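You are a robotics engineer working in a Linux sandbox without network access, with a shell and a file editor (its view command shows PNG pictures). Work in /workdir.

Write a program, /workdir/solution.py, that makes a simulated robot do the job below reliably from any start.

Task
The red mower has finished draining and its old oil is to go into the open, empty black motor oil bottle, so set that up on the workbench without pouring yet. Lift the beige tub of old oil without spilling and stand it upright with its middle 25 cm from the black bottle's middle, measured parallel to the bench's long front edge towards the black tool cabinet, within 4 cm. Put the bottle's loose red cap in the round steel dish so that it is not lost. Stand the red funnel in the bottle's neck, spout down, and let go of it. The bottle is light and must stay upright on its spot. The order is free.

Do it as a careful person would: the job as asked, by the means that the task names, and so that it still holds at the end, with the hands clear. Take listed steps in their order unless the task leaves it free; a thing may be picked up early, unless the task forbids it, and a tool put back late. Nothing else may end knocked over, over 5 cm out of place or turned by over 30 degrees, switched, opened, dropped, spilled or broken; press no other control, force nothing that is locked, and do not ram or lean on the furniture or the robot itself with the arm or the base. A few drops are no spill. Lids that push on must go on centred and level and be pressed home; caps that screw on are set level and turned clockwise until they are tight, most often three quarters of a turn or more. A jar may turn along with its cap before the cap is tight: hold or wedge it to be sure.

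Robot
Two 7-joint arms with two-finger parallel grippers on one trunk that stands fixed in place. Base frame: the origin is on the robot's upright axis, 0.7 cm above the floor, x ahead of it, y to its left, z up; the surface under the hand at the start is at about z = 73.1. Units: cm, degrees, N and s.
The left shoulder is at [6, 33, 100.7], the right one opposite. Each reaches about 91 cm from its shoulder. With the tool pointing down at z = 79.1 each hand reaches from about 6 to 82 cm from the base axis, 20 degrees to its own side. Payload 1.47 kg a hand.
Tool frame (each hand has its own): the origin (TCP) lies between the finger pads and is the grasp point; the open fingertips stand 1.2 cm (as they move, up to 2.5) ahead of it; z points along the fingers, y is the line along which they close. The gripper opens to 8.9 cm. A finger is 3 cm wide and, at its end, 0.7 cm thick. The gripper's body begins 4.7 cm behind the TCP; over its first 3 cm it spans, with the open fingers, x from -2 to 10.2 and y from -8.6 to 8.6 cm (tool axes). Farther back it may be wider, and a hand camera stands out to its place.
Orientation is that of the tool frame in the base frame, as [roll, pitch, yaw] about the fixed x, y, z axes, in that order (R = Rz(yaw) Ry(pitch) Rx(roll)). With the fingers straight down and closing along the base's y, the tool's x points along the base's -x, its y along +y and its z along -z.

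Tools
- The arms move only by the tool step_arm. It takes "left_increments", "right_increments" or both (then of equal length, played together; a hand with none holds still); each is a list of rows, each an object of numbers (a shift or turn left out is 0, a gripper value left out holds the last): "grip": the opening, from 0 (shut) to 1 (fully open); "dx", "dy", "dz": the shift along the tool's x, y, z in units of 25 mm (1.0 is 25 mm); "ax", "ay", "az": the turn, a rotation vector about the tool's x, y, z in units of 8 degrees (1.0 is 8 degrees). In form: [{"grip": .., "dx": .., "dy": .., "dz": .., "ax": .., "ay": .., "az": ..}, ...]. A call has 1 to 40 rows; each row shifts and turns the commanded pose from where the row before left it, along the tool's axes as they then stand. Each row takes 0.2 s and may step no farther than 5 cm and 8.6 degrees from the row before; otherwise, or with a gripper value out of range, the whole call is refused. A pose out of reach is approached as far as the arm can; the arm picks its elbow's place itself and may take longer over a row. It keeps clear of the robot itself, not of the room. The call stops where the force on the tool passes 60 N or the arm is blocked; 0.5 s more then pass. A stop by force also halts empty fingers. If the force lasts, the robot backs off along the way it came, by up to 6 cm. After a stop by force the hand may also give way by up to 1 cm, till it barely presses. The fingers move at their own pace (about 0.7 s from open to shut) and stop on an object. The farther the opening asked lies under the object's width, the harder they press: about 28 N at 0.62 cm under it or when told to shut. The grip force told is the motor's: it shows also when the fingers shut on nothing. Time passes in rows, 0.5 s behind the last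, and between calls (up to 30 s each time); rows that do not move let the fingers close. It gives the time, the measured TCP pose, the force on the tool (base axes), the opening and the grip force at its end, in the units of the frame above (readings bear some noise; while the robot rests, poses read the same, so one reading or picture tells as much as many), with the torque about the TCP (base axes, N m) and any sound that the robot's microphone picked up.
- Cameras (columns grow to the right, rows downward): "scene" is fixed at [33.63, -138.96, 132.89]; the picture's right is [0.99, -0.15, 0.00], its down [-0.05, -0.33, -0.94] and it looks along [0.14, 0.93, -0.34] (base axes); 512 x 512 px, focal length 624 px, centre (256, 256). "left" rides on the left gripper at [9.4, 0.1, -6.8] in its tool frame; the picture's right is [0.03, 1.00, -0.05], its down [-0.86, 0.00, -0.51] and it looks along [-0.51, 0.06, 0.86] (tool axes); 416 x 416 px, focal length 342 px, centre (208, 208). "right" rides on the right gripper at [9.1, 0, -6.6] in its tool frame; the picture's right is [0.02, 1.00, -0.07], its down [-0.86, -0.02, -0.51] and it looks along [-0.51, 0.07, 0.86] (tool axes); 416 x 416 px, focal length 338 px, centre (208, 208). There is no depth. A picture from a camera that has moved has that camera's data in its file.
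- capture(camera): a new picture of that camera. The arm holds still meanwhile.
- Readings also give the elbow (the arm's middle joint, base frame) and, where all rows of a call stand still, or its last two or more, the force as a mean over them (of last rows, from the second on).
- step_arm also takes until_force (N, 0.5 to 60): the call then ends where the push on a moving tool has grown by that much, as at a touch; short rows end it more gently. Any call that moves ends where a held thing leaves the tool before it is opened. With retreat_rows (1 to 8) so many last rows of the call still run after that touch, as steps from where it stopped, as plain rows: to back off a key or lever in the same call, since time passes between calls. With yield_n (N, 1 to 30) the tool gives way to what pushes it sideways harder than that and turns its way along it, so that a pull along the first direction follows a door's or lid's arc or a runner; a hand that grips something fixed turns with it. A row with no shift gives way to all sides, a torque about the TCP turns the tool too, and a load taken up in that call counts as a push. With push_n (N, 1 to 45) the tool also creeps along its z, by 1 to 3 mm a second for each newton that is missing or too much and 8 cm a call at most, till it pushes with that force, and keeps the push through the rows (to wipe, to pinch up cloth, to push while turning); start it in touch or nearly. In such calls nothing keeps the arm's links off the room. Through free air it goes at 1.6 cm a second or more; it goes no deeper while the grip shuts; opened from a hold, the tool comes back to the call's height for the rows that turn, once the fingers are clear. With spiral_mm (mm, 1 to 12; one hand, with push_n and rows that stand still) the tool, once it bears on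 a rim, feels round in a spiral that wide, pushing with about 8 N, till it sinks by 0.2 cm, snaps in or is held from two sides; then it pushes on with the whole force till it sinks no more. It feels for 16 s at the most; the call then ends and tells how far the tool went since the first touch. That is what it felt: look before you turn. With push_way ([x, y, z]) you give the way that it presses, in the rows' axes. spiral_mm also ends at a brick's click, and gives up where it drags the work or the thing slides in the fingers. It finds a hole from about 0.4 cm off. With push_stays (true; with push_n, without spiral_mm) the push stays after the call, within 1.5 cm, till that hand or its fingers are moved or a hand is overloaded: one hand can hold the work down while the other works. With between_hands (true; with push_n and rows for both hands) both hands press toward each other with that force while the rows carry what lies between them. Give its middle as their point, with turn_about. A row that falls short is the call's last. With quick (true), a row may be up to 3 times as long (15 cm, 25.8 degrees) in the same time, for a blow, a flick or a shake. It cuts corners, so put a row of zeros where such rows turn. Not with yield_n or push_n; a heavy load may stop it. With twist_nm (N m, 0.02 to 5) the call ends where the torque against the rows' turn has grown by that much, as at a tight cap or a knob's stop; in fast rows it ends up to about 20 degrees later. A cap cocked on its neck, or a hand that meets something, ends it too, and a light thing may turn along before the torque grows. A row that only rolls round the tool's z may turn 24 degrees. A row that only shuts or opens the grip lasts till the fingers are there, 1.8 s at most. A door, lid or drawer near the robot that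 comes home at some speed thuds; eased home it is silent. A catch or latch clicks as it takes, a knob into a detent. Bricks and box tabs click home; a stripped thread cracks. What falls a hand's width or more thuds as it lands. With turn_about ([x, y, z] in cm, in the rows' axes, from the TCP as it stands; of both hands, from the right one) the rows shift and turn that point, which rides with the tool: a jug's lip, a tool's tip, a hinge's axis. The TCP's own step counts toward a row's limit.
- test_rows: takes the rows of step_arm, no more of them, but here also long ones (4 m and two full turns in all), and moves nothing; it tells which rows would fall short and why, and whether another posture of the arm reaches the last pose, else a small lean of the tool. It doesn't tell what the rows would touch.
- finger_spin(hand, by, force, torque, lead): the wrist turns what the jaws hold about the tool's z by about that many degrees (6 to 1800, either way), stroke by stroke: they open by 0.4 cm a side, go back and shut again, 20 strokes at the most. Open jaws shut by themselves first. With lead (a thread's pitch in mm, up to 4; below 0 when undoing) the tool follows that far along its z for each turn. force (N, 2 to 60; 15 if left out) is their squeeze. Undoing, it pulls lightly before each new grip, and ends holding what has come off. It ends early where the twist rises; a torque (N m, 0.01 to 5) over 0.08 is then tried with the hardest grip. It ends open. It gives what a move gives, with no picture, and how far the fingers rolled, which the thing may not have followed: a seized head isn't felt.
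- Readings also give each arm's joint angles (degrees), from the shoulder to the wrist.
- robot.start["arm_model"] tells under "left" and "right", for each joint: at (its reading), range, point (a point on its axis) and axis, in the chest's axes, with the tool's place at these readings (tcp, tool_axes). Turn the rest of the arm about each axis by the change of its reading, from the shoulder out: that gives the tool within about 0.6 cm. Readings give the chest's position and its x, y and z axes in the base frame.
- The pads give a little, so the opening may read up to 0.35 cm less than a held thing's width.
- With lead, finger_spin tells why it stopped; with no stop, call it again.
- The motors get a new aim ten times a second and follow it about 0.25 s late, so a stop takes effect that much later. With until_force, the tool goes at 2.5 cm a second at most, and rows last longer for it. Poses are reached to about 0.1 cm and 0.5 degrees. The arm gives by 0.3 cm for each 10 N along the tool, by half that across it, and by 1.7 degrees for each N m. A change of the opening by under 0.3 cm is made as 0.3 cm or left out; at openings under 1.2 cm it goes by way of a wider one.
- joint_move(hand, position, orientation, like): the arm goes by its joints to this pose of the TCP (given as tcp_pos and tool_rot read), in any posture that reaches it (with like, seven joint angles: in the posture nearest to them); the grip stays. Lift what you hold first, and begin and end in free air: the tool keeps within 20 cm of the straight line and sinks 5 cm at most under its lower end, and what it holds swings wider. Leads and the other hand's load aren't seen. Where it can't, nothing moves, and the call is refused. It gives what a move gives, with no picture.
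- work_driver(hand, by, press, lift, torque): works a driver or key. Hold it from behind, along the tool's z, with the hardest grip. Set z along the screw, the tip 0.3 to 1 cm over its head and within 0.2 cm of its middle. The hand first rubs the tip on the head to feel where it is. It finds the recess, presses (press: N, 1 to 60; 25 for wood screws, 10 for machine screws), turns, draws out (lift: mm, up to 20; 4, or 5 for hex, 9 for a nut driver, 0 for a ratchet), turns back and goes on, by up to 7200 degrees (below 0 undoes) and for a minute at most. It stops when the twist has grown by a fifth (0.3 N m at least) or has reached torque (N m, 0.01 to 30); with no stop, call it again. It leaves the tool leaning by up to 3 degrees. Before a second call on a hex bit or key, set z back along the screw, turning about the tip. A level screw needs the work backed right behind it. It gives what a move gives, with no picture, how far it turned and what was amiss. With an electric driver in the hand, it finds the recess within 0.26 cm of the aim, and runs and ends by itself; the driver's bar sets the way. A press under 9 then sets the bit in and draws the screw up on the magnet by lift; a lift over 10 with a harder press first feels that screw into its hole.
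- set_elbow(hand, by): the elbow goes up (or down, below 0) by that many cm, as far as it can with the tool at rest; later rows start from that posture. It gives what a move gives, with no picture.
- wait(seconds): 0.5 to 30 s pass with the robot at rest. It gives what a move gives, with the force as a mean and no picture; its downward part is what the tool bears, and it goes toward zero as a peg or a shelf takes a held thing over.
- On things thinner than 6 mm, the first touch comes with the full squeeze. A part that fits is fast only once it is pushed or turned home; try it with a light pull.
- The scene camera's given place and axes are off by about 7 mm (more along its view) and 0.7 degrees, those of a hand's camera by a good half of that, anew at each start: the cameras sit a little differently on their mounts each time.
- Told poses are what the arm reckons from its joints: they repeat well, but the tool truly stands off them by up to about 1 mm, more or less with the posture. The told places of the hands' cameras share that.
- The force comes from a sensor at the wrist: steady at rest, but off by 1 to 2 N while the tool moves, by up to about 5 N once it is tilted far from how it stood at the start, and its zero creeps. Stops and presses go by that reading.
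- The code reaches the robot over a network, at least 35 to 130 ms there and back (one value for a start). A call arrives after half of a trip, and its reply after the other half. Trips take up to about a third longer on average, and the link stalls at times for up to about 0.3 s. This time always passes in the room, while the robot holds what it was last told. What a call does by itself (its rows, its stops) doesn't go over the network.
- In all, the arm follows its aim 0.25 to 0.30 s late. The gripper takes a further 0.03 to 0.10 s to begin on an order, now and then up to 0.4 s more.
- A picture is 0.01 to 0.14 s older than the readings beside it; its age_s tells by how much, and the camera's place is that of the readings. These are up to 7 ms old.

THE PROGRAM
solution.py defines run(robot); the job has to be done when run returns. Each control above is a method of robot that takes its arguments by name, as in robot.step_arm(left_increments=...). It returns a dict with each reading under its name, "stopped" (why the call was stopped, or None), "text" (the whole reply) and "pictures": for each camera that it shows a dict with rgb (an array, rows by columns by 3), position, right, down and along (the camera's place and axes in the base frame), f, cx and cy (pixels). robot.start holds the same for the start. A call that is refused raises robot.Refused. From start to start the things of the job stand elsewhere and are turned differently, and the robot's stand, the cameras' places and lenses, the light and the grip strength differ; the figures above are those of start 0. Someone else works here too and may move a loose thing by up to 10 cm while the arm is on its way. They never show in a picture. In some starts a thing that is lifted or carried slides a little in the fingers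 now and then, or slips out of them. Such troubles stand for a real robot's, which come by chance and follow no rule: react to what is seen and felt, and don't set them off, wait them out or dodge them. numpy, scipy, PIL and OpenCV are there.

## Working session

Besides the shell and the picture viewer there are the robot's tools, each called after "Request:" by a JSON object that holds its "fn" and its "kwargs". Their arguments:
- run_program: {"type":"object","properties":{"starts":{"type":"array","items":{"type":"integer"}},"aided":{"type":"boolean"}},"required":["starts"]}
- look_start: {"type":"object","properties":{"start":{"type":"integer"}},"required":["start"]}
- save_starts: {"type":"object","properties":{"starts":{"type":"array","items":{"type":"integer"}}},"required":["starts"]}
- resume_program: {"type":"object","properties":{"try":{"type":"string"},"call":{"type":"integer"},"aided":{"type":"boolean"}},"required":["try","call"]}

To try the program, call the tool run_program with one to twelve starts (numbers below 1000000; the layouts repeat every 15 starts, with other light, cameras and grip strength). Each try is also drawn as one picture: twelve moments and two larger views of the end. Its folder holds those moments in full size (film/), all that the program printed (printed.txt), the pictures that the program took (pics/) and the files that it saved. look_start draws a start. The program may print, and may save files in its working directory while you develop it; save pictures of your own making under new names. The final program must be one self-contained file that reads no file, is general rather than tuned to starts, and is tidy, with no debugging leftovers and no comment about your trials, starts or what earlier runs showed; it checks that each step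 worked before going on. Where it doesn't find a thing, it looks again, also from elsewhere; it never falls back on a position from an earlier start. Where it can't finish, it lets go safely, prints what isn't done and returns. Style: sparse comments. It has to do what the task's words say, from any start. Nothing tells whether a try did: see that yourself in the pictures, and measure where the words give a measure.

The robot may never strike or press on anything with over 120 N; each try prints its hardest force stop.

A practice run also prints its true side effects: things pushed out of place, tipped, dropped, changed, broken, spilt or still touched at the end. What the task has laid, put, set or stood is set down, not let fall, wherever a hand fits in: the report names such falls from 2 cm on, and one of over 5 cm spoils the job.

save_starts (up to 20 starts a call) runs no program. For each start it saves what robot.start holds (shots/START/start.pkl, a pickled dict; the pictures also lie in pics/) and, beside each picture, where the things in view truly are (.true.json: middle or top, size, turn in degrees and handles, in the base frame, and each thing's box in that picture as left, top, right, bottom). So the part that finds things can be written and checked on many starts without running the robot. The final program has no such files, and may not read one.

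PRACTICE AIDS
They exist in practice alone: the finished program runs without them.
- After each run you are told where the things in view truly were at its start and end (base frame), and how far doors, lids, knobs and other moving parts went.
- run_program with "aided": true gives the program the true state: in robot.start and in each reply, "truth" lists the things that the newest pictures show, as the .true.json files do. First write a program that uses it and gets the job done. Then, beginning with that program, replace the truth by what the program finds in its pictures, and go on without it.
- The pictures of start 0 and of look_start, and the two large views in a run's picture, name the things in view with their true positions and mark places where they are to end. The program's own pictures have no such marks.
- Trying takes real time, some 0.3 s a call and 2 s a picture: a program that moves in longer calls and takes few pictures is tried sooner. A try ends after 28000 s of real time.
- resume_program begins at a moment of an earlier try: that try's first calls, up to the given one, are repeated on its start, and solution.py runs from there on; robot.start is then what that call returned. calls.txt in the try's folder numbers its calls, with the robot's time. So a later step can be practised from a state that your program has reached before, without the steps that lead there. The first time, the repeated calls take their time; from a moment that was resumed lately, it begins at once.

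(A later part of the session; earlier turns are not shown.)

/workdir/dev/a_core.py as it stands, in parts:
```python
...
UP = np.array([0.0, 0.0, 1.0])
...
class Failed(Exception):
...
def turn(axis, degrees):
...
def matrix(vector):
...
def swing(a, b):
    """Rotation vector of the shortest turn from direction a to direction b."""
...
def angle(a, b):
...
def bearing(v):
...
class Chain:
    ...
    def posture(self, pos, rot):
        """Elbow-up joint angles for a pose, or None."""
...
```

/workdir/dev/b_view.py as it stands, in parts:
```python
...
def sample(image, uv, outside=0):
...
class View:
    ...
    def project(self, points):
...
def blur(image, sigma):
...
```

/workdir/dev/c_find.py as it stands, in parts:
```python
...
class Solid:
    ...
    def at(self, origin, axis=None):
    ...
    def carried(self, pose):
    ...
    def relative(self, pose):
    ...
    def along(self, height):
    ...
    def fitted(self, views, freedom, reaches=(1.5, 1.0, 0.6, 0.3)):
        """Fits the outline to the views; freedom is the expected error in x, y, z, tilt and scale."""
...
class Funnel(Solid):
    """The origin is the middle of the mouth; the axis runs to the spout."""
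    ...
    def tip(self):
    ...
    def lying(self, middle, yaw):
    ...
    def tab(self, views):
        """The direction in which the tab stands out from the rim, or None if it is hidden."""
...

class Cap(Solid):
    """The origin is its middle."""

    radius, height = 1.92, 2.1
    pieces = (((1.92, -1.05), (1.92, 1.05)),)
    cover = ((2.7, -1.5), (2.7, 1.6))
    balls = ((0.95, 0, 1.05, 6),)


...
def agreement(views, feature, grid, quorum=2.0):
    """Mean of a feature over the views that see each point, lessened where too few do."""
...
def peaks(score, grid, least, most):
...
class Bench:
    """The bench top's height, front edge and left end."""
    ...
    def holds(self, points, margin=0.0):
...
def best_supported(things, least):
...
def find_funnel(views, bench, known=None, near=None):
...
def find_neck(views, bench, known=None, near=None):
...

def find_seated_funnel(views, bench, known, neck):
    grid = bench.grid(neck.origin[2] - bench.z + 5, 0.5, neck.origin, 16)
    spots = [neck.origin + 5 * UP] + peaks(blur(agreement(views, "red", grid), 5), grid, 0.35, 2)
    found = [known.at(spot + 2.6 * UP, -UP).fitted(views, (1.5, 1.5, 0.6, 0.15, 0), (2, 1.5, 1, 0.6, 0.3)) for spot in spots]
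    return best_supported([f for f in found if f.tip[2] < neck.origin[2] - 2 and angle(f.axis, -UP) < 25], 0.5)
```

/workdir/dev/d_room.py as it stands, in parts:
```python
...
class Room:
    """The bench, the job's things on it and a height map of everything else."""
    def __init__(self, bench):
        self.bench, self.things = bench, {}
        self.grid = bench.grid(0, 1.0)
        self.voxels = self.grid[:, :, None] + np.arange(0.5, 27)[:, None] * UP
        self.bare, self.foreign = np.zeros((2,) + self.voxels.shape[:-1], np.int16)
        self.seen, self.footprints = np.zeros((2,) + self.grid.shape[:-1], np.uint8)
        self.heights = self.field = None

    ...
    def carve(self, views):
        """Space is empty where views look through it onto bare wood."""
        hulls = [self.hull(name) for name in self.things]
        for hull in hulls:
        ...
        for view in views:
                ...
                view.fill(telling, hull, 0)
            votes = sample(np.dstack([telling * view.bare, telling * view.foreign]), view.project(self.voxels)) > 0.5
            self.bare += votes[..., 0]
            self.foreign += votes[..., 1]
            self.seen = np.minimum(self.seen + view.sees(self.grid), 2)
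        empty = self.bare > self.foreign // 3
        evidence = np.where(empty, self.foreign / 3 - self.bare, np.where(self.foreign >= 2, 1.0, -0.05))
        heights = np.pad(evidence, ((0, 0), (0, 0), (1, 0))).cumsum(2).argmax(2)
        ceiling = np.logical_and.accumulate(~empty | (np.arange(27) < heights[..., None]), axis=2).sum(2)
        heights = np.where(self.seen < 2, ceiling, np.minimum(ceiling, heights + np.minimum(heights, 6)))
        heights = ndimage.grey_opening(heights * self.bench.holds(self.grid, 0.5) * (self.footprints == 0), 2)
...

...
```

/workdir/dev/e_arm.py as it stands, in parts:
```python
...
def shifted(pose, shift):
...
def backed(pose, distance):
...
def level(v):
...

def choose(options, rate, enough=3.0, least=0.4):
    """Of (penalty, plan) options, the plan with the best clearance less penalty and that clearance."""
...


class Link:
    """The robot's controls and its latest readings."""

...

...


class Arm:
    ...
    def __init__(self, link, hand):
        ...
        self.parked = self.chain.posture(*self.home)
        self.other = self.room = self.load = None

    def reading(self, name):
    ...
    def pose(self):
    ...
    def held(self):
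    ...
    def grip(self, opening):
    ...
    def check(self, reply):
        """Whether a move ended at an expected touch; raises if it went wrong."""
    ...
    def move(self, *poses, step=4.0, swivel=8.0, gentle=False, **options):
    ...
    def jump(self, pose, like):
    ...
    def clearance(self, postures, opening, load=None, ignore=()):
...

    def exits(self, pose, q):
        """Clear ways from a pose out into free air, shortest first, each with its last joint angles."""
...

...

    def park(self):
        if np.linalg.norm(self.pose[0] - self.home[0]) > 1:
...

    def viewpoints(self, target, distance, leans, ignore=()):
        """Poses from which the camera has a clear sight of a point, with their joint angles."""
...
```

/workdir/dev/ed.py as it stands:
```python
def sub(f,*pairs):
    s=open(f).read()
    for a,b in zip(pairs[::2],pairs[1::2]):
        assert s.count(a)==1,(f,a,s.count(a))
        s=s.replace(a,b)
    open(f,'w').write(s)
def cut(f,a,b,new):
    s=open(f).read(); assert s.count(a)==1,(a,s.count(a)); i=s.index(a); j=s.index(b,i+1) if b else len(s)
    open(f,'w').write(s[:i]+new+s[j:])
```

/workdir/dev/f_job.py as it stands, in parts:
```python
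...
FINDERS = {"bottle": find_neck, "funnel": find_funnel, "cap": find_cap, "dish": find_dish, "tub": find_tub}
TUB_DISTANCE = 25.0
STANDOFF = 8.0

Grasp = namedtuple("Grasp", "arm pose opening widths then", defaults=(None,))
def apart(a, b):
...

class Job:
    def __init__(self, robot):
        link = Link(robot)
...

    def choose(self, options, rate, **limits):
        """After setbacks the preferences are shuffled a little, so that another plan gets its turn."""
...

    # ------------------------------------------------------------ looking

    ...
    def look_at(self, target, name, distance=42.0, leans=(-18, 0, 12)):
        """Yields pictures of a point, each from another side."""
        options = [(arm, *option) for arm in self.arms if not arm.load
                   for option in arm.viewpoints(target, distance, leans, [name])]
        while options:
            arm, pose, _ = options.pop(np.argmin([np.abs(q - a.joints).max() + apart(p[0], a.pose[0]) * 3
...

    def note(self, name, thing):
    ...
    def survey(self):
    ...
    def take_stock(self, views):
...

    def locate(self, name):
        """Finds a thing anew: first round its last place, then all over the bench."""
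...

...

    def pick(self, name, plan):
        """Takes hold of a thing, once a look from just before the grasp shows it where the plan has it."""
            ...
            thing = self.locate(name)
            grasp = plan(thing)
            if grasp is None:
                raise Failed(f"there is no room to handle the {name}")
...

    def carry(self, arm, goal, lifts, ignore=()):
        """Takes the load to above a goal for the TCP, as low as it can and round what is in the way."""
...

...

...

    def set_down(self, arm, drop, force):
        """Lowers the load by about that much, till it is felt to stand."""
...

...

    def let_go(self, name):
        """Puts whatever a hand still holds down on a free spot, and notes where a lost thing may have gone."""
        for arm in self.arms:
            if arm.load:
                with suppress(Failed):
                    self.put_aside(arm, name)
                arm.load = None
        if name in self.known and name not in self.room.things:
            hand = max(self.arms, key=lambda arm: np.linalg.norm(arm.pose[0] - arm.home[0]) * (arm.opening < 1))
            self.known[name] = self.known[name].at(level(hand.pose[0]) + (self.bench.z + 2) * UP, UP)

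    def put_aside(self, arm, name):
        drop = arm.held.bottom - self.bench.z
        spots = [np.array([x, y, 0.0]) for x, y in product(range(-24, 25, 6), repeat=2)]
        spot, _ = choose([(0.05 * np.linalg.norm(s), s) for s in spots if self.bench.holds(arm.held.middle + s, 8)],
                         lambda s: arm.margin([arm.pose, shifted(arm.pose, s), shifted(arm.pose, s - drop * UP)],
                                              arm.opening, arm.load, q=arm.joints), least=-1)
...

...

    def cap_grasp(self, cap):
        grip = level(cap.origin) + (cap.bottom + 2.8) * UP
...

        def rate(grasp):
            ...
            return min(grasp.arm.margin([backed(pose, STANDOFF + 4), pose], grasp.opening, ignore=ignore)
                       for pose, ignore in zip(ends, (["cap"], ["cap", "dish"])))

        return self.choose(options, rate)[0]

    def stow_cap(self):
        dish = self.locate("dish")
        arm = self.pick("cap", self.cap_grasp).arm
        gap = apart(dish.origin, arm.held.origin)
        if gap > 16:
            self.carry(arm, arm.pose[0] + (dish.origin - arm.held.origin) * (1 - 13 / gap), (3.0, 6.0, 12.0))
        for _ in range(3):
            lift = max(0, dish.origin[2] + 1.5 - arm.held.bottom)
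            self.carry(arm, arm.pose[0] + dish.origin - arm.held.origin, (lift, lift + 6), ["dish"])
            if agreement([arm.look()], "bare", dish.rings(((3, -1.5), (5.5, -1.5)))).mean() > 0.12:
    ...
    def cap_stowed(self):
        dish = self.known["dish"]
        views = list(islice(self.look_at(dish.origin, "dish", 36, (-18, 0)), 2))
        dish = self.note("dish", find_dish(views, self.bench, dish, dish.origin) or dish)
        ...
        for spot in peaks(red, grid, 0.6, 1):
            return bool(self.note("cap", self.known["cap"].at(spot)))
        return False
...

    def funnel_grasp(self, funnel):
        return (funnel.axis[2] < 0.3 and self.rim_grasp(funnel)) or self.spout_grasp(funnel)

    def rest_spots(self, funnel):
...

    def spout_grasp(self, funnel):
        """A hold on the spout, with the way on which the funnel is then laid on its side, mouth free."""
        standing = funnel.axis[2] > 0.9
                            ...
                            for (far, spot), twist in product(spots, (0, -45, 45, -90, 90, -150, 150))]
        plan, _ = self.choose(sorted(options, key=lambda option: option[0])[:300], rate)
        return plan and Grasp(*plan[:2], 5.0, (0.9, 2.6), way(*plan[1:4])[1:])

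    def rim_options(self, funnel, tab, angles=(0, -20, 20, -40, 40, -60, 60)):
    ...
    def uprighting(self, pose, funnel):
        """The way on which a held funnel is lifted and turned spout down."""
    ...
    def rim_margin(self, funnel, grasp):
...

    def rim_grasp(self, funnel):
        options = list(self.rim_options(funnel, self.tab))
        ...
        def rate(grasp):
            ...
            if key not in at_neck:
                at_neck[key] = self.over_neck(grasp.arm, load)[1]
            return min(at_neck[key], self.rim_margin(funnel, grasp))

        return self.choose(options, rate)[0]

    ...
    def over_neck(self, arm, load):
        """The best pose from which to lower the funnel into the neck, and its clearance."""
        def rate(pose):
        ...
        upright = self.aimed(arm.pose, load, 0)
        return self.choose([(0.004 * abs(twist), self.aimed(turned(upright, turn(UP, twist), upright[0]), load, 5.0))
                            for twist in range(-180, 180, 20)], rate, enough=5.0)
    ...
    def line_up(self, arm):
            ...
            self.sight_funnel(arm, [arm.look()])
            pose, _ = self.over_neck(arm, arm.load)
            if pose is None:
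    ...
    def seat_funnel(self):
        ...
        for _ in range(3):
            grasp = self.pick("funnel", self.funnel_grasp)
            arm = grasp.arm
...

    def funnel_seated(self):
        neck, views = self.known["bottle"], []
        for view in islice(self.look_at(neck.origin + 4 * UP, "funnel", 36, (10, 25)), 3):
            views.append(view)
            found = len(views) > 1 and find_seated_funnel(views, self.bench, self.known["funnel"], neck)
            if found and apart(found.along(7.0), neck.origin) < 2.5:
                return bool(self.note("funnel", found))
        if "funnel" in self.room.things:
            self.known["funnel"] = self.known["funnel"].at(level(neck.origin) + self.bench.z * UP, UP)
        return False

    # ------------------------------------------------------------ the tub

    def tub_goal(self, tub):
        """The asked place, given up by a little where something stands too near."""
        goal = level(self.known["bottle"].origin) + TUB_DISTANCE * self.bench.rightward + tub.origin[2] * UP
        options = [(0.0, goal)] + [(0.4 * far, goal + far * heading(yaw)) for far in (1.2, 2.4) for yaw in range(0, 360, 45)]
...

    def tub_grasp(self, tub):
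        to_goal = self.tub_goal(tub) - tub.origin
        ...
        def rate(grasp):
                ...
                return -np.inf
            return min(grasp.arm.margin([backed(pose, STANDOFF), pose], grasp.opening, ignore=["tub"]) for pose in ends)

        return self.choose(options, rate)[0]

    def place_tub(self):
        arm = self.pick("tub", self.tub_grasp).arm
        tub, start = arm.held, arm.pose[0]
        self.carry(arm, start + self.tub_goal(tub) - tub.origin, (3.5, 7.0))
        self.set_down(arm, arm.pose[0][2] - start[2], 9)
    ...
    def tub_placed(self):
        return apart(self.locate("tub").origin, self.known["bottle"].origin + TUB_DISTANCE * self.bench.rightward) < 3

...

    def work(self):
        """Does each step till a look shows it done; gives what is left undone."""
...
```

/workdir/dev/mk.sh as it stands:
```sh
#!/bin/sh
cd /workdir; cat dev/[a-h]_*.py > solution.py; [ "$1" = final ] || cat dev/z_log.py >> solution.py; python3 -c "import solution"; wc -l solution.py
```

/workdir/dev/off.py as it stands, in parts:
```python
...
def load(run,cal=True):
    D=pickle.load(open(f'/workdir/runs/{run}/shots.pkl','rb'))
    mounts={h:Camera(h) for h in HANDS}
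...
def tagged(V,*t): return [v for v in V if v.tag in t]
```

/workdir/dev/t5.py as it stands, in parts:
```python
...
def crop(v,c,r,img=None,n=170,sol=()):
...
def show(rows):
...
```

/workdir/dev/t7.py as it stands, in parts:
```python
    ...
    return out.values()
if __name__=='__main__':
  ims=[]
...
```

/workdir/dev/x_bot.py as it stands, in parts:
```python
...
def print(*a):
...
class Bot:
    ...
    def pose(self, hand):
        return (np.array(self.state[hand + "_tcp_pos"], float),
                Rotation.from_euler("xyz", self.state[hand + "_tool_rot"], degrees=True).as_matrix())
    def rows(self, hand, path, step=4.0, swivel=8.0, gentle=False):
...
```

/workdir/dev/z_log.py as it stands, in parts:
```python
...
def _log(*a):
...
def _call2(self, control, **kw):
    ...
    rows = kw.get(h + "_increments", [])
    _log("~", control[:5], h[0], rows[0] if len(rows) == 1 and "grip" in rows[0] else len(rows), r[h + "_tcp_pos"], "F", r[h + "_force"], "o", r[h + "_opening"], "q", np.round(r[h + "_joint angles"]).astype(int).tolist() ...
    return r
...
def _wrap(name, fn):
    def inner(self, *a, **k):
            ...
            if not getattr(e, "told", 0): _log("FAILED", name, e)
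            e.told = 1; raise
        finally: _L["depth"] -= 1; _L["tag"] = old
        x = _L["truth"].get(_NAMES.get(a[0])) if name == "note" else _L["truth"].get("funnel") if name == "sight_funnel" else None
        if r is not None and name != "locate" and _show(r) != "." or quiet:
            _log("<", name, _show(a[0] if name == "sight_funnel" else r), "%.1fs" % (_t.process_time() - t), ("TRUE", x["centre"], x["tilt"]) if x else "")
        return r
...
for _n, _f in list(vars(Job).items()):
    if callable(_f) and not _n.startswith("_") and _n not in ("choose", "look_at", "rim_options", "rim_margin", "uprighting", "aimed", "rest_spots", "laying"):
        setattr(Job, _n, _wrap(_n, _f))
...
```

View /workdir/my/a.png

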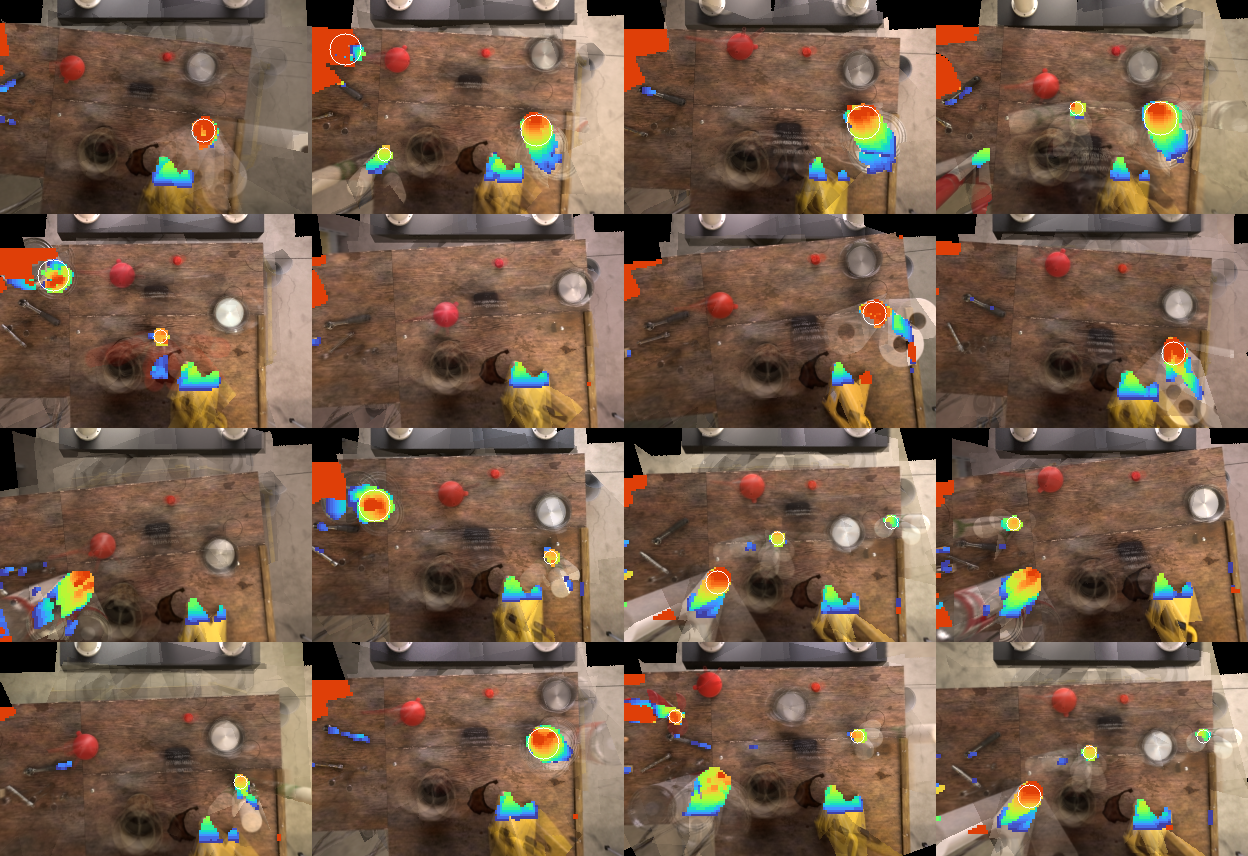

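View /workdir/runs/011_start12/film.png

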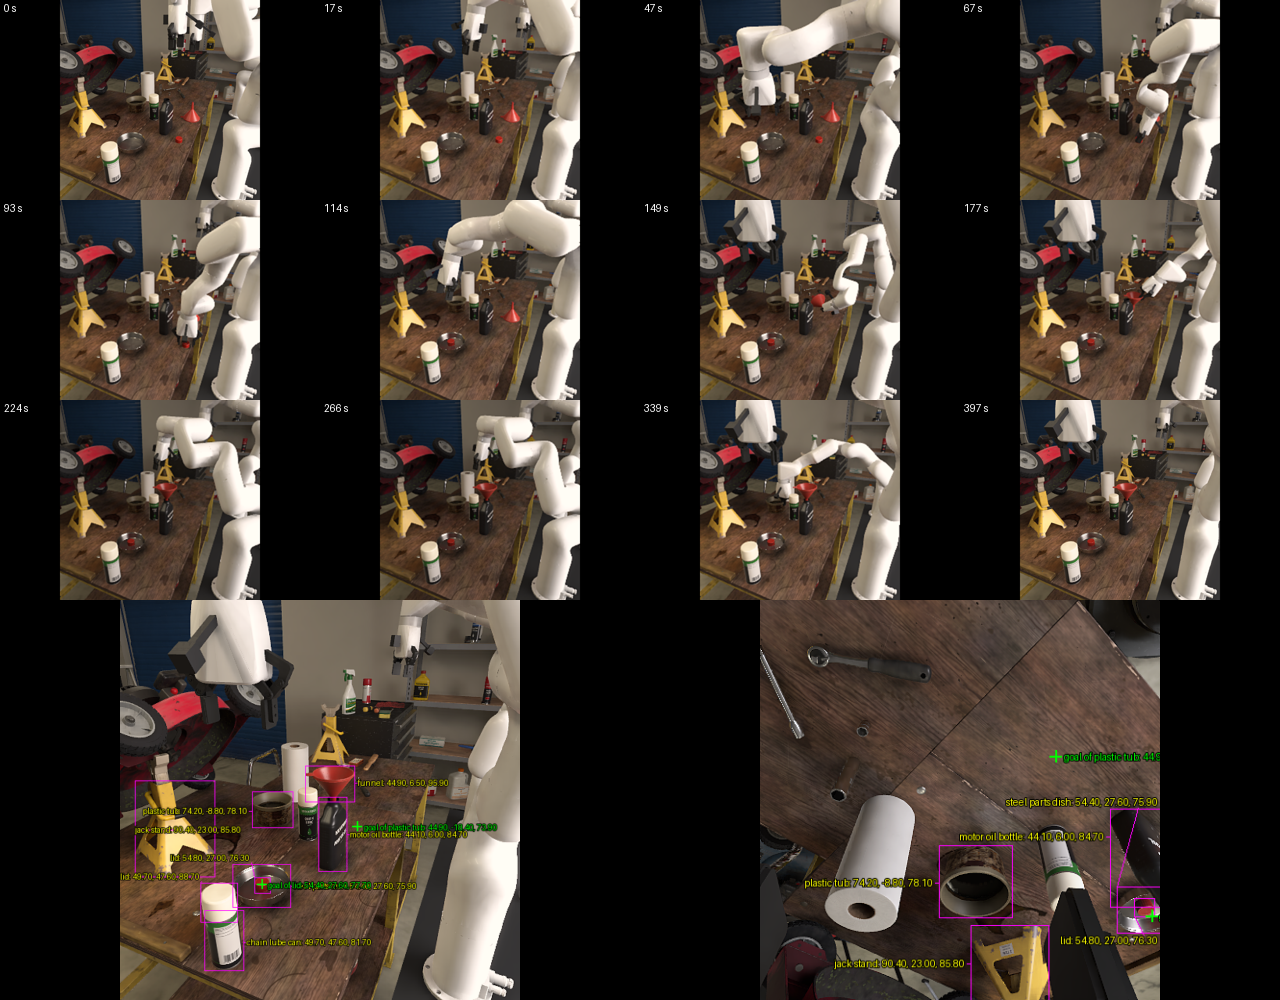

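```bash
cd /workdir/dev && cp -r /workdir/dev /workdir/dev_bak1 && python3 - <<'EOF'
from ed import *
# ---- ranked / choose
cut('e_arm.py','def choose(options','class Link:','''def ranked(options, rate, enough=3.0, least=0.4):
    """Of (penalty, plan) options, yields plans with their clearance, by falling clearance less penalty."""
    waiting, rated = sorted(options, key=lambda option: -option[0]), []
    while waiting or rated:
        if rated and (not waiting or rated[-1][0] >= enough - waiting[-1][0]):
            yield rated.pop()[1:]
            continue
        penalty, plan = waiting.pop()
        margin = min(rate(plan), enough)
        if margin >= least:
            rated = sorted(rated + [(margin - penalty, plan, margin)], key=lambda entry: entry[0])


def choose(options, rate, enough=3.0, least=0.4):
    return next(ranked(options, rate, enough, least), (None, -np.inf))


''')
sub('e_arm.py','self.other = self.room = self.load = None','self.other = self.room = self.load = self.lost = None',
'''            self.load = None
            raise Failed("it slipped''','''            self.lost, self.load = self.held, None
            raise Failed("it slipped''')
cut('e_arm.py','    def exits(self','    def park(self','''    def exits(self, pose, q, opening, wanted):
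        """Clear ways from a pose out into free air, shortest first, each with its last joint angles."""
        bench = self.room.bench
        need = min(wanted, self.clearance([q], opening, self.load) - 1 / wanted)
        found = []
        for height, depth in ((26 if self.load else 18, 70), (30, 44), (38, 38), (46, 32), (52, 22)):
            back = -bench.inward * max(0, bench.depth(pose[0]) - depth)
            rise = max(0, bench.z + height - pose[0][2])
            for first in (UP * min(rise, 14), -8 * pose[1][:, 2], UP * rise, back, 0 * UP):
                legs = [pose, shifted(pose, first), shifted(pose, back + UP * rise)]
                postures = self.postures(legs, q)
                if postures and self.clearance(postures, opening, self.load) >= need:
                    legs[1:] = [b for a, b in zip(legs, legs[1:]) if np.abs(b[0] - a[0]).max() > 0.01]
                    found.append((legs, postures[-1]))
                    break
        return found

    def way(self, goal, opening):
        """The lowest clear way to a pose: straight legs, then joint angles to swing to and more legs."""
        start, q, end = self.pose, self.joints, self.chain.posture(*goal)
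        if end is None:
            return None
        if self.room is None:
            return [], end, [goal]
        straight = self.postures([start, goal], q)
        if straight and np.abs(straight[-1] - end)[3:].max() < 12:
            need = min(2.5, self.clearance([q, end], opening, self.load) - 0.4)
            if self.clearance(straight, opening, self.load) >= need:
                return [goal], None, []
        for wanted in (2.5, 1.0):
            pairs = product(*(enumerate(self.exits(*ends, opening, wanted)) for ends in ((start, q), (goal, end))))
            for (_, (out, a)), (_, (down, b)) in sorted(pairs, key=lambda pair: pair[0][0] + pair[1][0]):
                sweep = np.linspace(a, b, int(np.abs(b - a).max() / 6) + 3)
                if self.clearance(sweep, opening, self.load) >= wanted + 1:
                    return out[1:], b, down[::-1]
        return None

    def level_way(self, start, span, lifts, load, ignore=(), q=None):
        """Legs on which a load is lifted as little as may be and taken along span, round what is in the way."""
        sideways = np.cross(UP, span) / (np.linalg.norm(span) + 1e-6)
        options = []
        for lift, share, offset in product(lifts, (0.1, 0.5, 0.9), (0, -4, 4, -8, 8, -14, 14, -22, 22)):
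            corner = share * span + offset * sideways
            detour = np.linalg.norm(corner) + np.linalg.norm(span - corner) - np.linalg.norm(span)
            if self.room.bench.holds(load.carried(start).origin + corner, load.radius) if offset else share == 0.5:
                stops = [0 * span, corner, span] if offset else [0 * span, span]
                options.append((0.04 * detour + 0.6 * (lift - lifts[0]), [shifted(start, s + lift * UP) for s in stops]))

        def rate(legs):
            return self.margin([start] + legs, 4.0, load, ignore, q)

        enough = min(3.0, rate([shifted(start, lifts[0] * UP)]),
                     self.margin([shifted(start, span + lifts[-1] * UP)], 4.0, load, ignore))
        return choose(options, rate, max(enough, 1.0), np.clip(enough - 0.2, -2, 0.4))[0]

    def travel(self, goal):
        if not self.other.load:
            self.other.park()
        self.go(goal)

    def go(self, goal):
        way = self.way(goal, self.opening)
        if way is None:
            raise Failed(f"the {self.hand} arm has no clear way")
        out, q, down = way
        self.move(*out, gentle=bool(self.load))
        if down:
            self.jump(down[0], q)
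        if down[1:]:
            self.move(*down[1:], gentle=bool(self.load))

''')
# ---- seated funnel
sub('c_find.py','''class Cap(Solid):''','''class Cone(Funnel):
    """What shows of the funnel once its spout is in the bottle."""

    pieces = Funnel.pieces[:1]


class Cap(Solid):''')
cut('c_find.py','def find_seated_funnel',None,'''def find_seated_funnel(views, bench, known, neck):
    grid = bench.grid(neck.origin[2] - bench.z + 5, 0.5, neck.origin, 16)
    spots = [neck.origin + 5 * UP] + peaks(blur(agreement(views, "red", grid), 5), grid, 0.35, 2)
    found = [Cone(spot + 2.6 * UP, -UP, known.scale).fitted(views, (1.5, 1.5, 0.6, 0.15, 0), (2, 1.5, 1, 0.6, 0.3))
             for spot in spots]
    return best_supported([f for f in found if 2 < neck.origin[2] - f.tip[2] < 8 and angle(f.axis, -UP) < 25], 0.5)
''')
EOF
cat > t20.py <<'EOF'
from t5 import *
rows=[]
for run in [r.split('/')[-1] for a in sys.argv[1:] for r in sorted(glob.glob(f'../runs/{a}*'))]:
    V,m,z=load(run); S=tagged(V,'survey'); B=Bench(S,z); F=find_funnel(S,B); N=find_neck(S,B)
    W=tagged(V,'funnel_seated')[-2:]
    if not W: continue
    f=find_seated_funnel(W,B,F,N)
    print(run,f and (f.origin,f.axis,f.support,N.origin[2]-f.tip[2],apart(f.along(7.5),N.origin)))
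    rows+=[crop(v,N.origin+4*UP,10,sol=[f] if f else [],n=200) for v in W]+[crop(W[0],N.origin+4*UP,10,W[0].red*255,n=200)]
show([rows[i:i+6] for i in range(0,len(rows),6)])
EOF
python3 t20.py 011_
```

```text
011_start0 (array([ 47.74,  -8.41, 101.23]), array([ 0.01, -0.01, -1.  ]), np.float64(0.8541666666666666), np.float64(4.499289361565374), np.float64(0.06872102150311803))
011_start12 (array([ 44.12,   5.83, 101.94]), array([-0.  , -0.03, -1.  ]), np.float64(0.84375), np.float64(4.488979965871351), np.float64(0.3485806556222665))
011_start3 (array([ 71.42,  -3.45, 108.08]), array([-0.03, -0.01, -1.  ]), np.float64(0.7916666666666666), np.float64(4.574825912588693), np.float64(0.22653750528805655))
011_start4 (array([ 42.71,  -1.88, 102.05]), array([ 0.  , -0.01, -1.  ]), np.float64(0.8229166666666666), np.float64(4.611476735655515), np.float64(0.07531240865992576))
```

View /workdir/my/a.png

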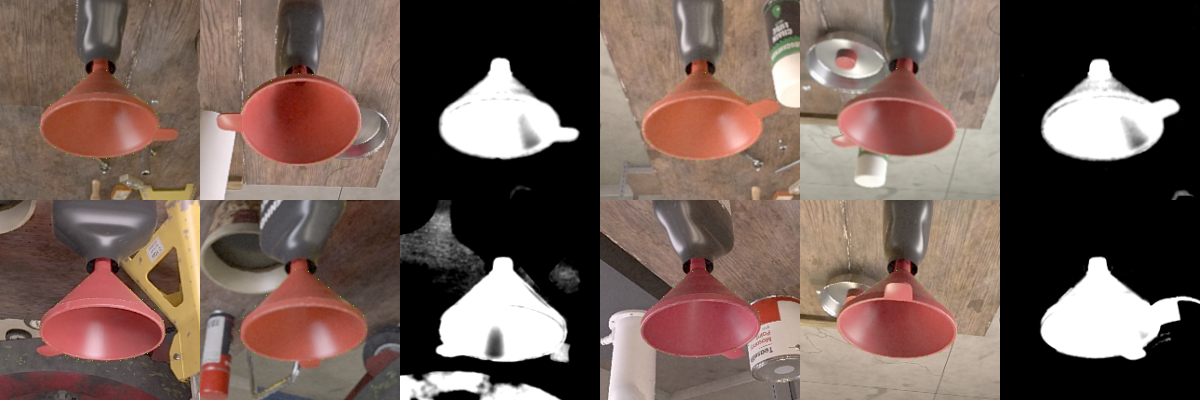

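```bash
cd /workdir/dev && python3 - <<'EOF'
from ed import *
F='f_job.py'
cut(F,'    def choose(self','    # ------------------------------------------------------------ looking','''    def ranked(self, options, rate, **limits):
        """After setbacks the preferences are shuffled a little, so that another plan gets its turn."""
        doubt = 0.4 * min(self.setbacks, 4)
        return ranked([(penalty + doubt * self.chance.random(), plan) for penalty, plan in options], rate, **limits)

''')
sub(F,'''        options = [(arm, *option) for arm in self.arms if not arm.load
                   for option in arm.viewpoints(target, distance, leans, [name])]
''','''        options = []
        for farther, flatter in ((0, 0), (9, 6), (-6, -8), (16, 16)):
            if len(options) < 3:
                options += [(arm, *option) for arm in self.arms if not arm.load
                            for option in arm.viewpoints(target, distance + farther, np.add(leans, flatter), [name])]
''',
'''    def locate(self, name):''','''    def recall(self, name):
        return self.known.get(name) or self.locate(name)

    def locate(self, name):''',
'''    def pick(self, name, plan):''','''    def pick(self, name, grasps):''',
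'''            grasp = plan(thing)
''','''            grasp = next((g for g in grasps(thing) if g.arm.way(backed(g.pose, STANDOFF), g.opening)), None)
''')
cut(F,'    def carry(self','    def set_down(','''    def carry(self, arm, span, lifts, ignore=()):
        legs = arm.level_way(arm.pose, level(span), lifts, arm.load, ignore, arm.joints)
        if legs is None:
            raise Failed("there is no clear way for the load")
        arm.move(*legs, step=2, gentle=True)

''')
cut(F,'    def let_go(self','    def put_aside(','''    def let_go(self, name):
        """Puts down whatever a hand still holds, or notes where it was lost and draws the hand back."""
        for arm in self.arms:
            with suppress(Failed):
                if arm.load:
                    self.put_aside(arm, name)
            if arm.load:
                arm.lost, arm.load = arm.held, None
            if arm.lost:
                lost, arm.lost = arm.lost, None
                self.note(name, lost.at(lost.origin + (self.bench.z - lost.bottom) * UP))
                with suppress(Failed):
                    arm.grip(arm.opening + 3)
                    arm.move(backed(arm.pose, STANDOFF), step=2)

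''')
sub(F,'def cap_grasp(self','def cap_grasps(self','self.pick("cap", self.cap_grasp)','self.pick("cap", self.cap_grasps)',
'''(["cap"], ["cap", "dish"])))

        return self.choose(options, rate)[0]''','''(["cap"], ["cap", "dish"])))

        return (grasp for grasp, _ in self.ranked(options, rate))''',
'self.carry(arm, arm.pose[0] + (dish.origin - arm.held.origin) * (1 - 13 / gap)','self.carry(arm, (dish.origin - arm.held.origin) * (1 - 13 / gap)',
'self.carry(arm, arm.pose[0] + dish.origin - arm.held.origin,','self.carry(arm, dish.origin - arm.held.origin,',
'''        dish = self.known["dish"]
        views = list(''','''        dish, cap = self.recall("dish"), self.recall("cap")
        if apart(cap.origin, dish.origin) > 20:
            return False
        views = list(''',
'self.known["cap"].at(spot)','cap.at(spot)',
'''    def funnel_grasp(self, funnel):
        return (funnel.axis[2] < 0.3 and self.rim_grasp(funnel)) or self.spout_grasp(funnel)
''','''    def funnel_grasps(self, funnel):
        if funnel.axis[2] < 0.3:
            yield from self.rim_grasps(funnel)
        yield from self.spout_grasps(funnel)
''',
'''    def spout_grasp(self, funnel):
        """A hold on the spout, with''','''    def spout_grasps(self, funnel):
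        """Holds on the spout, each with''',
'''        plan, _ = self.choose(sorted(options, key=lambda option: option[0])[:300], rate)
        return plan and Grasp(*plan[:2], 5.0, (0.9, 2.6), way(*plan[1:4])[1:])
''','''        for plan, _ in self.ranked(sorted(options, key=lambda option: option[0])[:300], rate):
            yield Grasp(*plan[:2], 5.0, (0.9, 2.6), way(*plan[1:4])[1:])
''',
'def rim_grasp(self','def rim_grasps(self',
'''self.rim_margin(funnel, grasp))

        return self.choose(options, rate)[0]''','''self.rim_margin(funnel, grasp))

        return (grasp for grasp, _ in self.ranked(options, rate))''',
'at_neck[key] = self.over_neck(grasp.arm, load)[1]','at_neck[key] = next((margin for _, margin in self.over_neck(grasp.arm, load)), -np.inf)',
'"""The best pose from which to lower the funnel into the neck, and its clearance."""','"""Poses from which to lower the funnel into the neck, with their clearance."""',
'return self.choose([(0.004','return self.ranked([(0.004',
'pose, _ = self.over_neck(arm, arm.load)','pose = next((pose for pose, _ in self.over_neck(arm, arm.load) if arm.way(pose, arm.opening)), None)',
'self.pick("funnel", self.funnel_grasp)','self.pick("funnel", self.funnel_grasps)',
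'def tub_grasp(self','def tub_grasps(self','self.pick("tub", self.tub_grasp)','self.pick("tub", self.tub_grasps)',
'''ignore=["tub"]) for pose in ends)

        return self.choose(options, rate)[0]''','''ignore=["tub"]) for pose in ends)

        return (grasp for grasp, _ in self.ranked(options, rate)
                if grasp.arm.level_way(grasp.pose, to_goal, TUB_LIFTS, tub.relative(grasp.pose), ["tub"]))''',
'self.carry(arm, start + self.tub_goal(tub) - tub.origin, (3.5, 7.0))','self.carry(arm, self.tub_goal(tub) - tub.origin, TUB_LIFTS)',
'TUB_DISTANCE = 25.0\n','TUB_DISTANCE = 25.0\nTUB_LIFTS = 3.5, 7.0\n',
'goal = level(self.known["bottle"].origin) + TUB','goal = level(self.recall("bottle").origin) + TUB',
'.origin, self.known["bottle"].origin + TUB','.origin, self.recall("bottle").origin + TUB')
cut(F,'    def funnel_seated(self','    # ------------------------------------------------------------ the tub','''    def funnel_seated(self):
        neck, funnel, views = self.recall("bottle"), self.recall("funnel"), []
        if apart(funnel.tip, neck.origin) > 6:
            return False
        for view in islice(self.look_at(neck.origin + 4 * UP, "funnel", 36, (10, 25)), 3):
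            views.append(view)
            cone = len(views) > 1 and find_seated_funnel(views, self.bench, funnel, neck)
            if cone:
                throat = level(cone.along(7.7)) + neck.origin[2] * UP
                self.note("bottle", neck if apart(throat, neck.origin) < 1 else neck.at(throat))
                self.note("funnel", funnel.at(cone.origin, cone.axis))
                return True
        self.known["funnel"] = funnel.at(level(neck.origin) + self.bench.z * UP, UP)
        return False

''')
cut(F,'    def work(self',None,'''    def achieve(self, name, act, done):
        """Does a step till a look shows it done; otherwise gives what stood in the way."""
        for self.setbacks in range(6):
            trouble = "it did not stay there"
            try:
                act()
            except Exception as failure:
                trouble = failure
                self.let_go(name)
            if confirmed(done):
                return None
        return trouble

    def work(self):
        """Does the steps, then goes over them once more; gives what is left undone."""
        steps = {"the cap is not in the dish": ("cap", self.stow_cap, self.cap_stowed),
                 "the funnel does not stand in the bottle": ("funnel", self.seat_funnel, self.funnel_seated),
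                 "the tub does not stand at its place": ("tub", self.place_tub, self.tub_placed)}
        for step in steps.values():
            self.achieve(*step)
        troubles = {complaint: self.achieve(name, act, done) for complaint, (name, act, done) in steps.items()
                    if not confirmed(done)}
        return [f"{complaint}: {trouble}" for complaint, trouble in troubles.items() if trouble]


def run(robot):
    job = Job(robot)
    try:
        job.survey()
        undone = job.work()
    except Exception as failure:
        undone = [f"the job was given up: {failure}"]
    for arm in job.arms:
        with suppress(Failed):
            arm.park()
    for line in undone:
        print("Not done:", line)
''')
sub(F,'''class Job:
''','''def confirmed(check):
    with suppress(Failed):
        return check()
    return False


class Job:
''')
sub('z_log.py','''            e.told = 1; raise
''','''            e.told = 1; raise
        except Exception as e:
            if not getattr(e, "told", 0): _log("FAILED CRASH", name, _tb.format_exc())
            e.told = 1; raise
''','"choose", "look_at"','"ranked", "recall", "over_neck", "look_at"')
EOF
cat > t15.py <<'EOF'
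from t7 import *
class Fake:
    class Refused(Exception): pass
    def __init__(s,start): s.start=dict(start)
def mkjob(run):
    V,m,z=load(run); S=tagged(V,'survey')
    J=Job(Fake(pickle.load(open(f'/workdir/runs/{run}/shots.pkl','rb'))['start']))
    J.bench=Bench(S,z); J.room=Room(J.bench); J.take_stock(S); J.room.carve(S)
    for a in J.arms: a.room=J.room; put(a,a.home)
    J.tab=J.known['funnel'].tab(S)
    return J,S
def put(a,pose,q=None):
    st=a.link.state; st[a.hand+'_tcp_pos']=pose[0]; st[a.hand+'_tool_rot']=Rotation.from_matrix(pose[1]).as_euler('xyz',degrees=True); st[a.hand+'_joint angles']=a.chain.posture(*pose) if q is None else q
def desc(g): return g and '%s yaw%d lean%d'%(g.arm.hand[0],bearing(-matrix(swing(g.pose[1][:,2],-UP))@g.pose[1][:,0]),angle(g.pose[1][:,2],-UP))
def plan_all(J):
    out=[]; ok=True
    for n,f in (('cap',J.cap_grasps),('funnel',J.funnel_grasps),('funnel',J.funnel_grasps),('tub',J.tub_grasps)):
        t=time.process_time(); g=next((g for g in f(J.known[n]) if g.arm.way(backed(g.pose,STANDOFF),g.opening)),None); out.append('| %s %.1fs'%(desc(g),time.process_time()-t))
        F=J.known['funnel']; ok&=bool(g)
        if n=='cap' and g:
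            a=g.arm; C=J.known['cap']; D=J.known['dish']; l=C.relative(g.pose); span=level(D.origin-C.origin); gap=np.linalg.norm(span); w=[g.pose]
            if gap>16: w=a.level_way(g.pose,span*(1-13/gap),(3,6,12),l,['cap'])
            if w:
                h=l.carried(w[-1]); lift=max(0,D.origin[2]+1.5-h.bottom); w=a.level_way(w[-1],level(D.origin-h.origin),(lift,lift+6),l,['cap','dish'])
            out.append('h%.0f'%(w[-1][0][2]-g.pose[0][2]) if w else 'NOCARRY'); ok&=bool(w); J.note('cap',C.at(D.origin-UP))
        if n=='funnel' and g and g.then:
            l=F.relative(g.pose).carried(g.then[-1]); out.append('to %s hd %d'%(np.round(l.middle-F.middle)[:2].astype(int),bearing(l.axis))); J.note(n,F.lying(level(l.middle)+J.bench.z*UP,bearing(l.axis))); J.tab=None
        elif n=='funnel':
            if g:
                a=g.arm; u=J.uprighting(g.pose,F); put(a,u[-1],a.postures([backed(g.pose,8)]+u)[-1]); a.load=F.relative(g.pose); del J.room.things['funnel']
                t=time.process_time(); p=next((p for p in J.over_neck(a,a.load) if a.way(p[0],1)),None); out.append('neck m%.1f %.1fs'%(p[1],time.process_time()-t) if p else 'NONECK'); ok&=bool(p)
                a.load=None; put(a,a.home)
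            J.note(n,F.at(J.known['bottle'].origin+7.5*UP,-UP))
        if n=='tub' and g:
            T=J.known['tub']; w=g.arm.level_way(g.pose,J.tub_goal(T)-T.origin,TUB_LIFTS,T.relative(g.pose),['tub']); out.append('legs%d h%.1f m%.1f'%(len(w)-1,w[0][0][2]-g.pose[0][2],g.arm.margin(w,4,T.relative(g.pose),['tub'])))
    return ok,out
if __name__=='__main__':
  for run in [RUNS[int(i)] for i in sys.argv[1:]] or RUNS:
    J,S=mkjob(run); print(run[9:],*plan_all(J)[1])
EOF
python3 t15.py
```

```text
0 | l yaw-80 lean0 0.1s h6 | r yaw-80 lean51 0.8s to [12  4] hd -79 | r yaw-169 lean31 0.1s neck m5.0 0.1s | r yaw109 lean0 0.1s legs1 h3.5 m4.2
1 | r yaw-59 lean0 0.4s h6 | r yaw-120 lean52 1.2s to [15  4] hd -74 | r yaw-164 lean31 0.1s neck m5.0 0.1s | r yaw-50 lean0 0.2s legs1 h3.5 m3.3
2 | l yaw-80 lean0 0.1s h6 | l yaw-160 lean51 1.3s to [12 17] hd -160 | r yaw-69 lean31 0.2s neck m5.0 0.1s | r yaw-50 lean0 0.1s legs1 h3.5 m3.9
3 | l yaw-120 lean0 0.1s h6 | r yaw119 lean52 0.2s to [-2 -1] hd 120 | r yaw-150 lean31 0.1s neck m5.0 0.1s | r yaw-50 lean0 0.1s legs1 h3.5 m1.9
4 | l yaw-80 lean0 0.1s h6 | r yaw140 lean51 0.4s to [ 18 -16] hd 140 | r yaw-130 lean31 0.1s neck m5.0 0.1s | r yaw-69 lean0 0.2s legs1 h3.5 m3.9
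5 | l yaw-80 lean0 0.1s h6 | r yaw80 lean51 0.6s to [ -6 -21] hd 79 | r yaw169 lean31 0.1s neck m5.0 0.1s | r yaw130 lean0 0.2s legs1 h3.5 m5.2
6 | l yaw140 lean19 0.8s h6 | r yaw140 lean51 0.2s to [ 1 -1] hd 140 | r yaw-130 lean31 0.2s neck m5.0 0.3s | r yaw-30 lean0 0.2s legs1 h3.5 m3.2
7 | l yaw-59 lean0 0.1s h6 | r yaw100 lean52 1.8s to [19 -1] hd 99 | r yaw-170 lean31 0.1s neck m5.0 0.2s | r yaw-50 lean0 0.2s legs1 h3.5 m3.4
8 | l yaw-80 lean19 0.6s h6 | r yaw-80 lean51 1.0s to [1 9] hd -79 | r yaw-169 lean31 0.2s neck m5.0 0.1s | r yaw130 lean0 0.1s legs1 h3.5 m5.6
9 | l yaw-80 lean0 0.1s h6 | l yaw-140 lean52 1.9s to [11  4] hd 129 | r yaw-140 lean31 0.1s neck m5.0 0.2s | r yaw-50 lean0 0.4s legs1 h7.0 m3.8
10 | l yaw-59 lean0 0.3s h6 | r yaw-100 lean52 0.4s to [-1  2] hd -100 | r yaw170 lean31 0.2s neck m5.0 0.1s | r yaw-50 lean11 0.7s legs2 h3.5 m3.4
11 | l yaw-80 lean0 0.1s h6 | r yaw140 lean51 0.4s to [1 1] hd 140 | r yaw-130 lean31 0.2s neck m5.0 0.1s | r yaw-50 lean0 0.2s legs1 h3.5 m3.5
12 | l yaw19 lean19 1.1s h12 | r yaw119 lean52 0.5s to [ 13 -12] hd 120 | r yaw-150 lean31 0.1s neck m5.0 0.1s | r yaw109 lean0 1.8s legs2 h7.0 m1.6
13 | l yaw-59 lean0 0.1s h6 | l yaw-140 lean52 1.4s to [13  3] hd 175 | r yaw-95 lean31 0.2s neck m5.0 0.1s | r yaw109 lean0 0.2s legs1 h3.5 m5.9
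14 | l yaw-59 lean0 0.1s h6 | r yaw100 lean52 0.3s to [-2  7] hd 100 | r yaw-170 lean31 0.1s neck m5.0 0.2s | r yaw89 lean24 1.5s legs1 h3.5 m7.0
```

```bash
cd /workdir/dev && python3 - <<'EOF'
from ed import *
sub('d_room.py','self.bare, self.foreign = np.zeros((2,) + self.voxels.shape[:-1], np.int16)','self.votes = np.zeros(self.voxels.shape, np.int16)',
'''            votes = sample(np.dstack([telling * view.bare, telling * view.foreign]), view.project(self.voxels)) > 0.5
            self.bare += votes[..., 0]
            self.foreign += votes[..., 1]
''','''            self.votes += sample(np.dstack([telling * view.bare, telling * view.foreign, telling]), view.project(self.voxels)) > 0.5
''',
'''        empty = self.bare > self.foreign // 3
        evidence = np.where(empty, self.foreign / 3 - self.bare, np.where(self.foreign >= 2, 1.0, -0.05))
''','''        bare, foreign, cast = np.moveaxis(self.votes, -1, 0)
        empty = bare > foreign // 3
        evidence = np.where(empty, foreign / 3 - bare, np.where(foreign >= np.maximum(2, 0.4 * cast), 1.0, -0.05))
''')
EOF
cat t18.py; python3 t7.py 008_ 009_ 011_start12
```

```text
from t15 import *
ims=[]
for run in sys.argv[1:]:
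    J,S=mkjob(run); im=mapimg(S,J.room); ims.append(cv2.resize(im,None,fx=2,fy=2,interpolation=cv2.INTER_NEAREST))
show([ims[i:i+2] for i in range(0,len(ims),2)])
008_start0 kitch(66,19) miss 0.6; 
008_start1 paint(29,-57) miss 1.7; paint(65,28) miss 0.5; lid(76,-39) miss 1.5; 
008_start2 paint(62,35) miss 0.8; 
008_start3 lid(56,-9) miss 1.0; paint(60,28) miss -0.1; 
008_start4 paint(35,-48) miss 2.2; lid(62,0) miss -0.0; 
008_start5 
008_start6 kitch(52,39) miss 2.5; 
008_start7 kitch(70,34) miss 1.7; 
009_start10 
009_start11 paint(42,-44) miss 0.1; lid(65,34) miss 0.5; 
009_start12 lid(57,-3) miss 0.1; lid(49,47) miss 3.0; kitch(76,-30) miss 2.0; 
009_start13 lid(50,-37) miss 0.4; 
009_start14 lid(70,35) miss 0.3; 
009_start8 paint(52,31) miss 0.4; 
009_start9 lid(40,-49) miss -0.0; lid(49,32) miss 0.7; 
011_start12 lid(57,-3) miss 0.1; lid(49,47) miss 3.0; kitch(76,-30) miss 2.0; 
```

View /workdir/my/a.png

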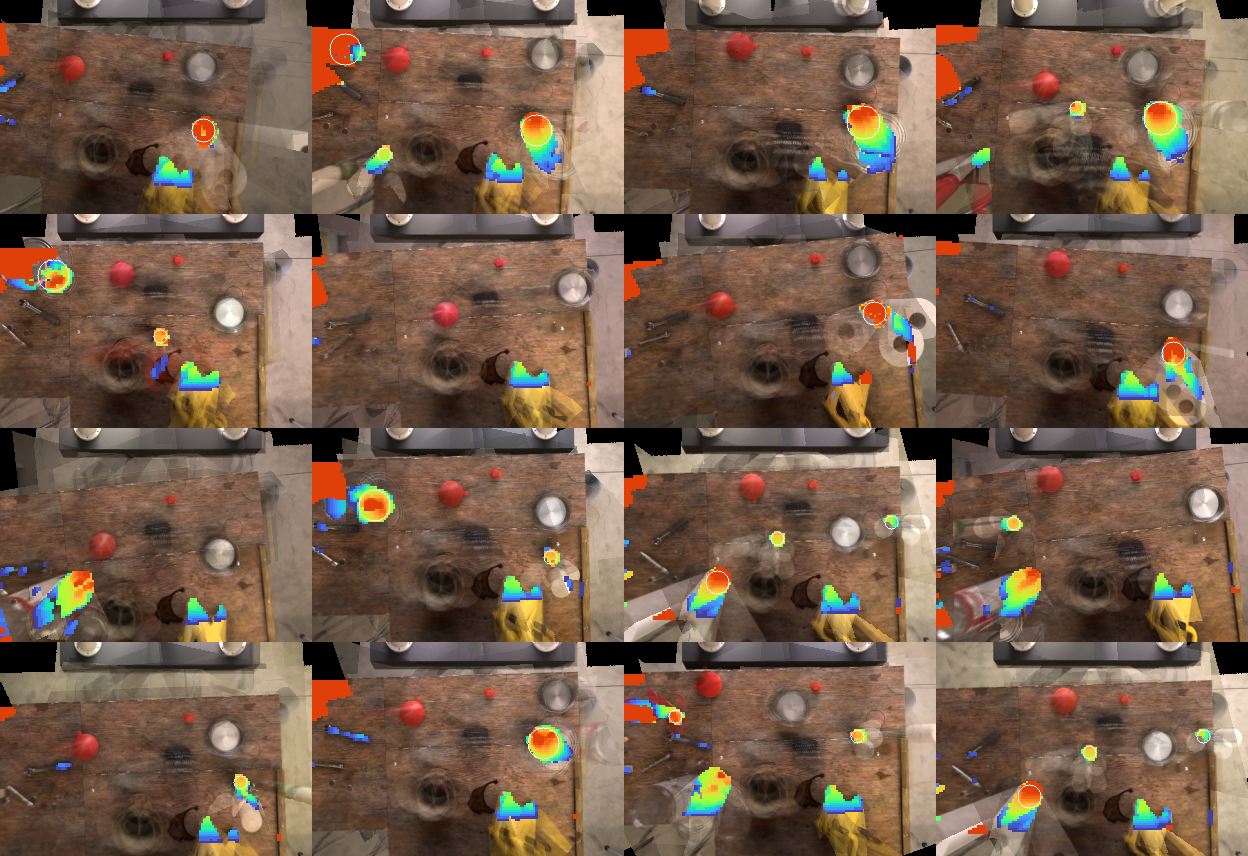

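```bash
cd /workdir/dev && python3 - <<'EOF'
from ed import *
sub('d_room.py','heights + np.minimum(heights, 6)','heights + np.clip(2 * heights - 7, 0, 6)')
EOF
python3 t7.py 008_ 009_ | tr '\n' ' '; python3 t15.py 3 9 12 10; sh mk.sh
```

```text
008_start0 kitch(66,19) miss 0.6;  008_start1 paint(29,-57) miss 1.7; paint(65,28) miss 0.5; lid(76,-39) miss 1.5;  008_start2 paint(62,35) miss 0.8;  008_start3 lid(56,-9) miss 1.0; paint(60,28) miss -0.1;  008_start4 paint(35,-48) miss 2.2; lid(62,0) miss -0.0;  008_start5  008_start6 kitch(52,39) miss 2.5;  008_start7 kitch(70,34) miss 1.7;  009_start10  009_start11 paint(42,-44) miss 0.1; lid(65,34) miss 0.5;  009_start12 lid(57,-3) miss 0.1; lid(49,47) miss 3.0; kitch(76,-30) miss 2.0;  009_start13 lid(50,-37) miss 0.4;  009_start14 lid(70,35) miss 0.3;  009_start8 paint(52,31) miss 0.4;  009_start9 lid(40,-49) miss -0.0; lid(49,32) miss 0.7;  3 | l yaw-120 lean0 0.1s h6 | r yaw119 lean52 0.2s to [-2 -1] hd 120 | r yaw-150 lean31 0.1s neck m5.0 0.1s | r yaw-50 lean0 0.1s legs1 h3.5 m1.9
9 | l yaw-80 lean0 0.1s h6 | l yaw-140 lean52 1.9s to [20 13] hd 174 | r yaw-95 lean31 0.2s neck m5.0 0.1s | r yaw-50 lean0 0.2s legs1 h3.5 m3.8
12 | l yaw19 lean19 0.9s h12 | r yaw-80 lean51 0.4s to [13 -6] hd -80 | r yaw-169 lean31 0.2s neck m5.0 0.1s | r yaw109 lean0 1.2s legs2 h3.5 m2.2
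10 | l yaw-59 lean0 0.3s h6 | r yaw-100 lean52 0.4s to [-1  2] hd -100 | r yaw170 lean31 0.2s neck m5.0 0.1s | r yaw-50 lean11 0.6s legs2 h3.5 m3.4
1674 solution.py
```

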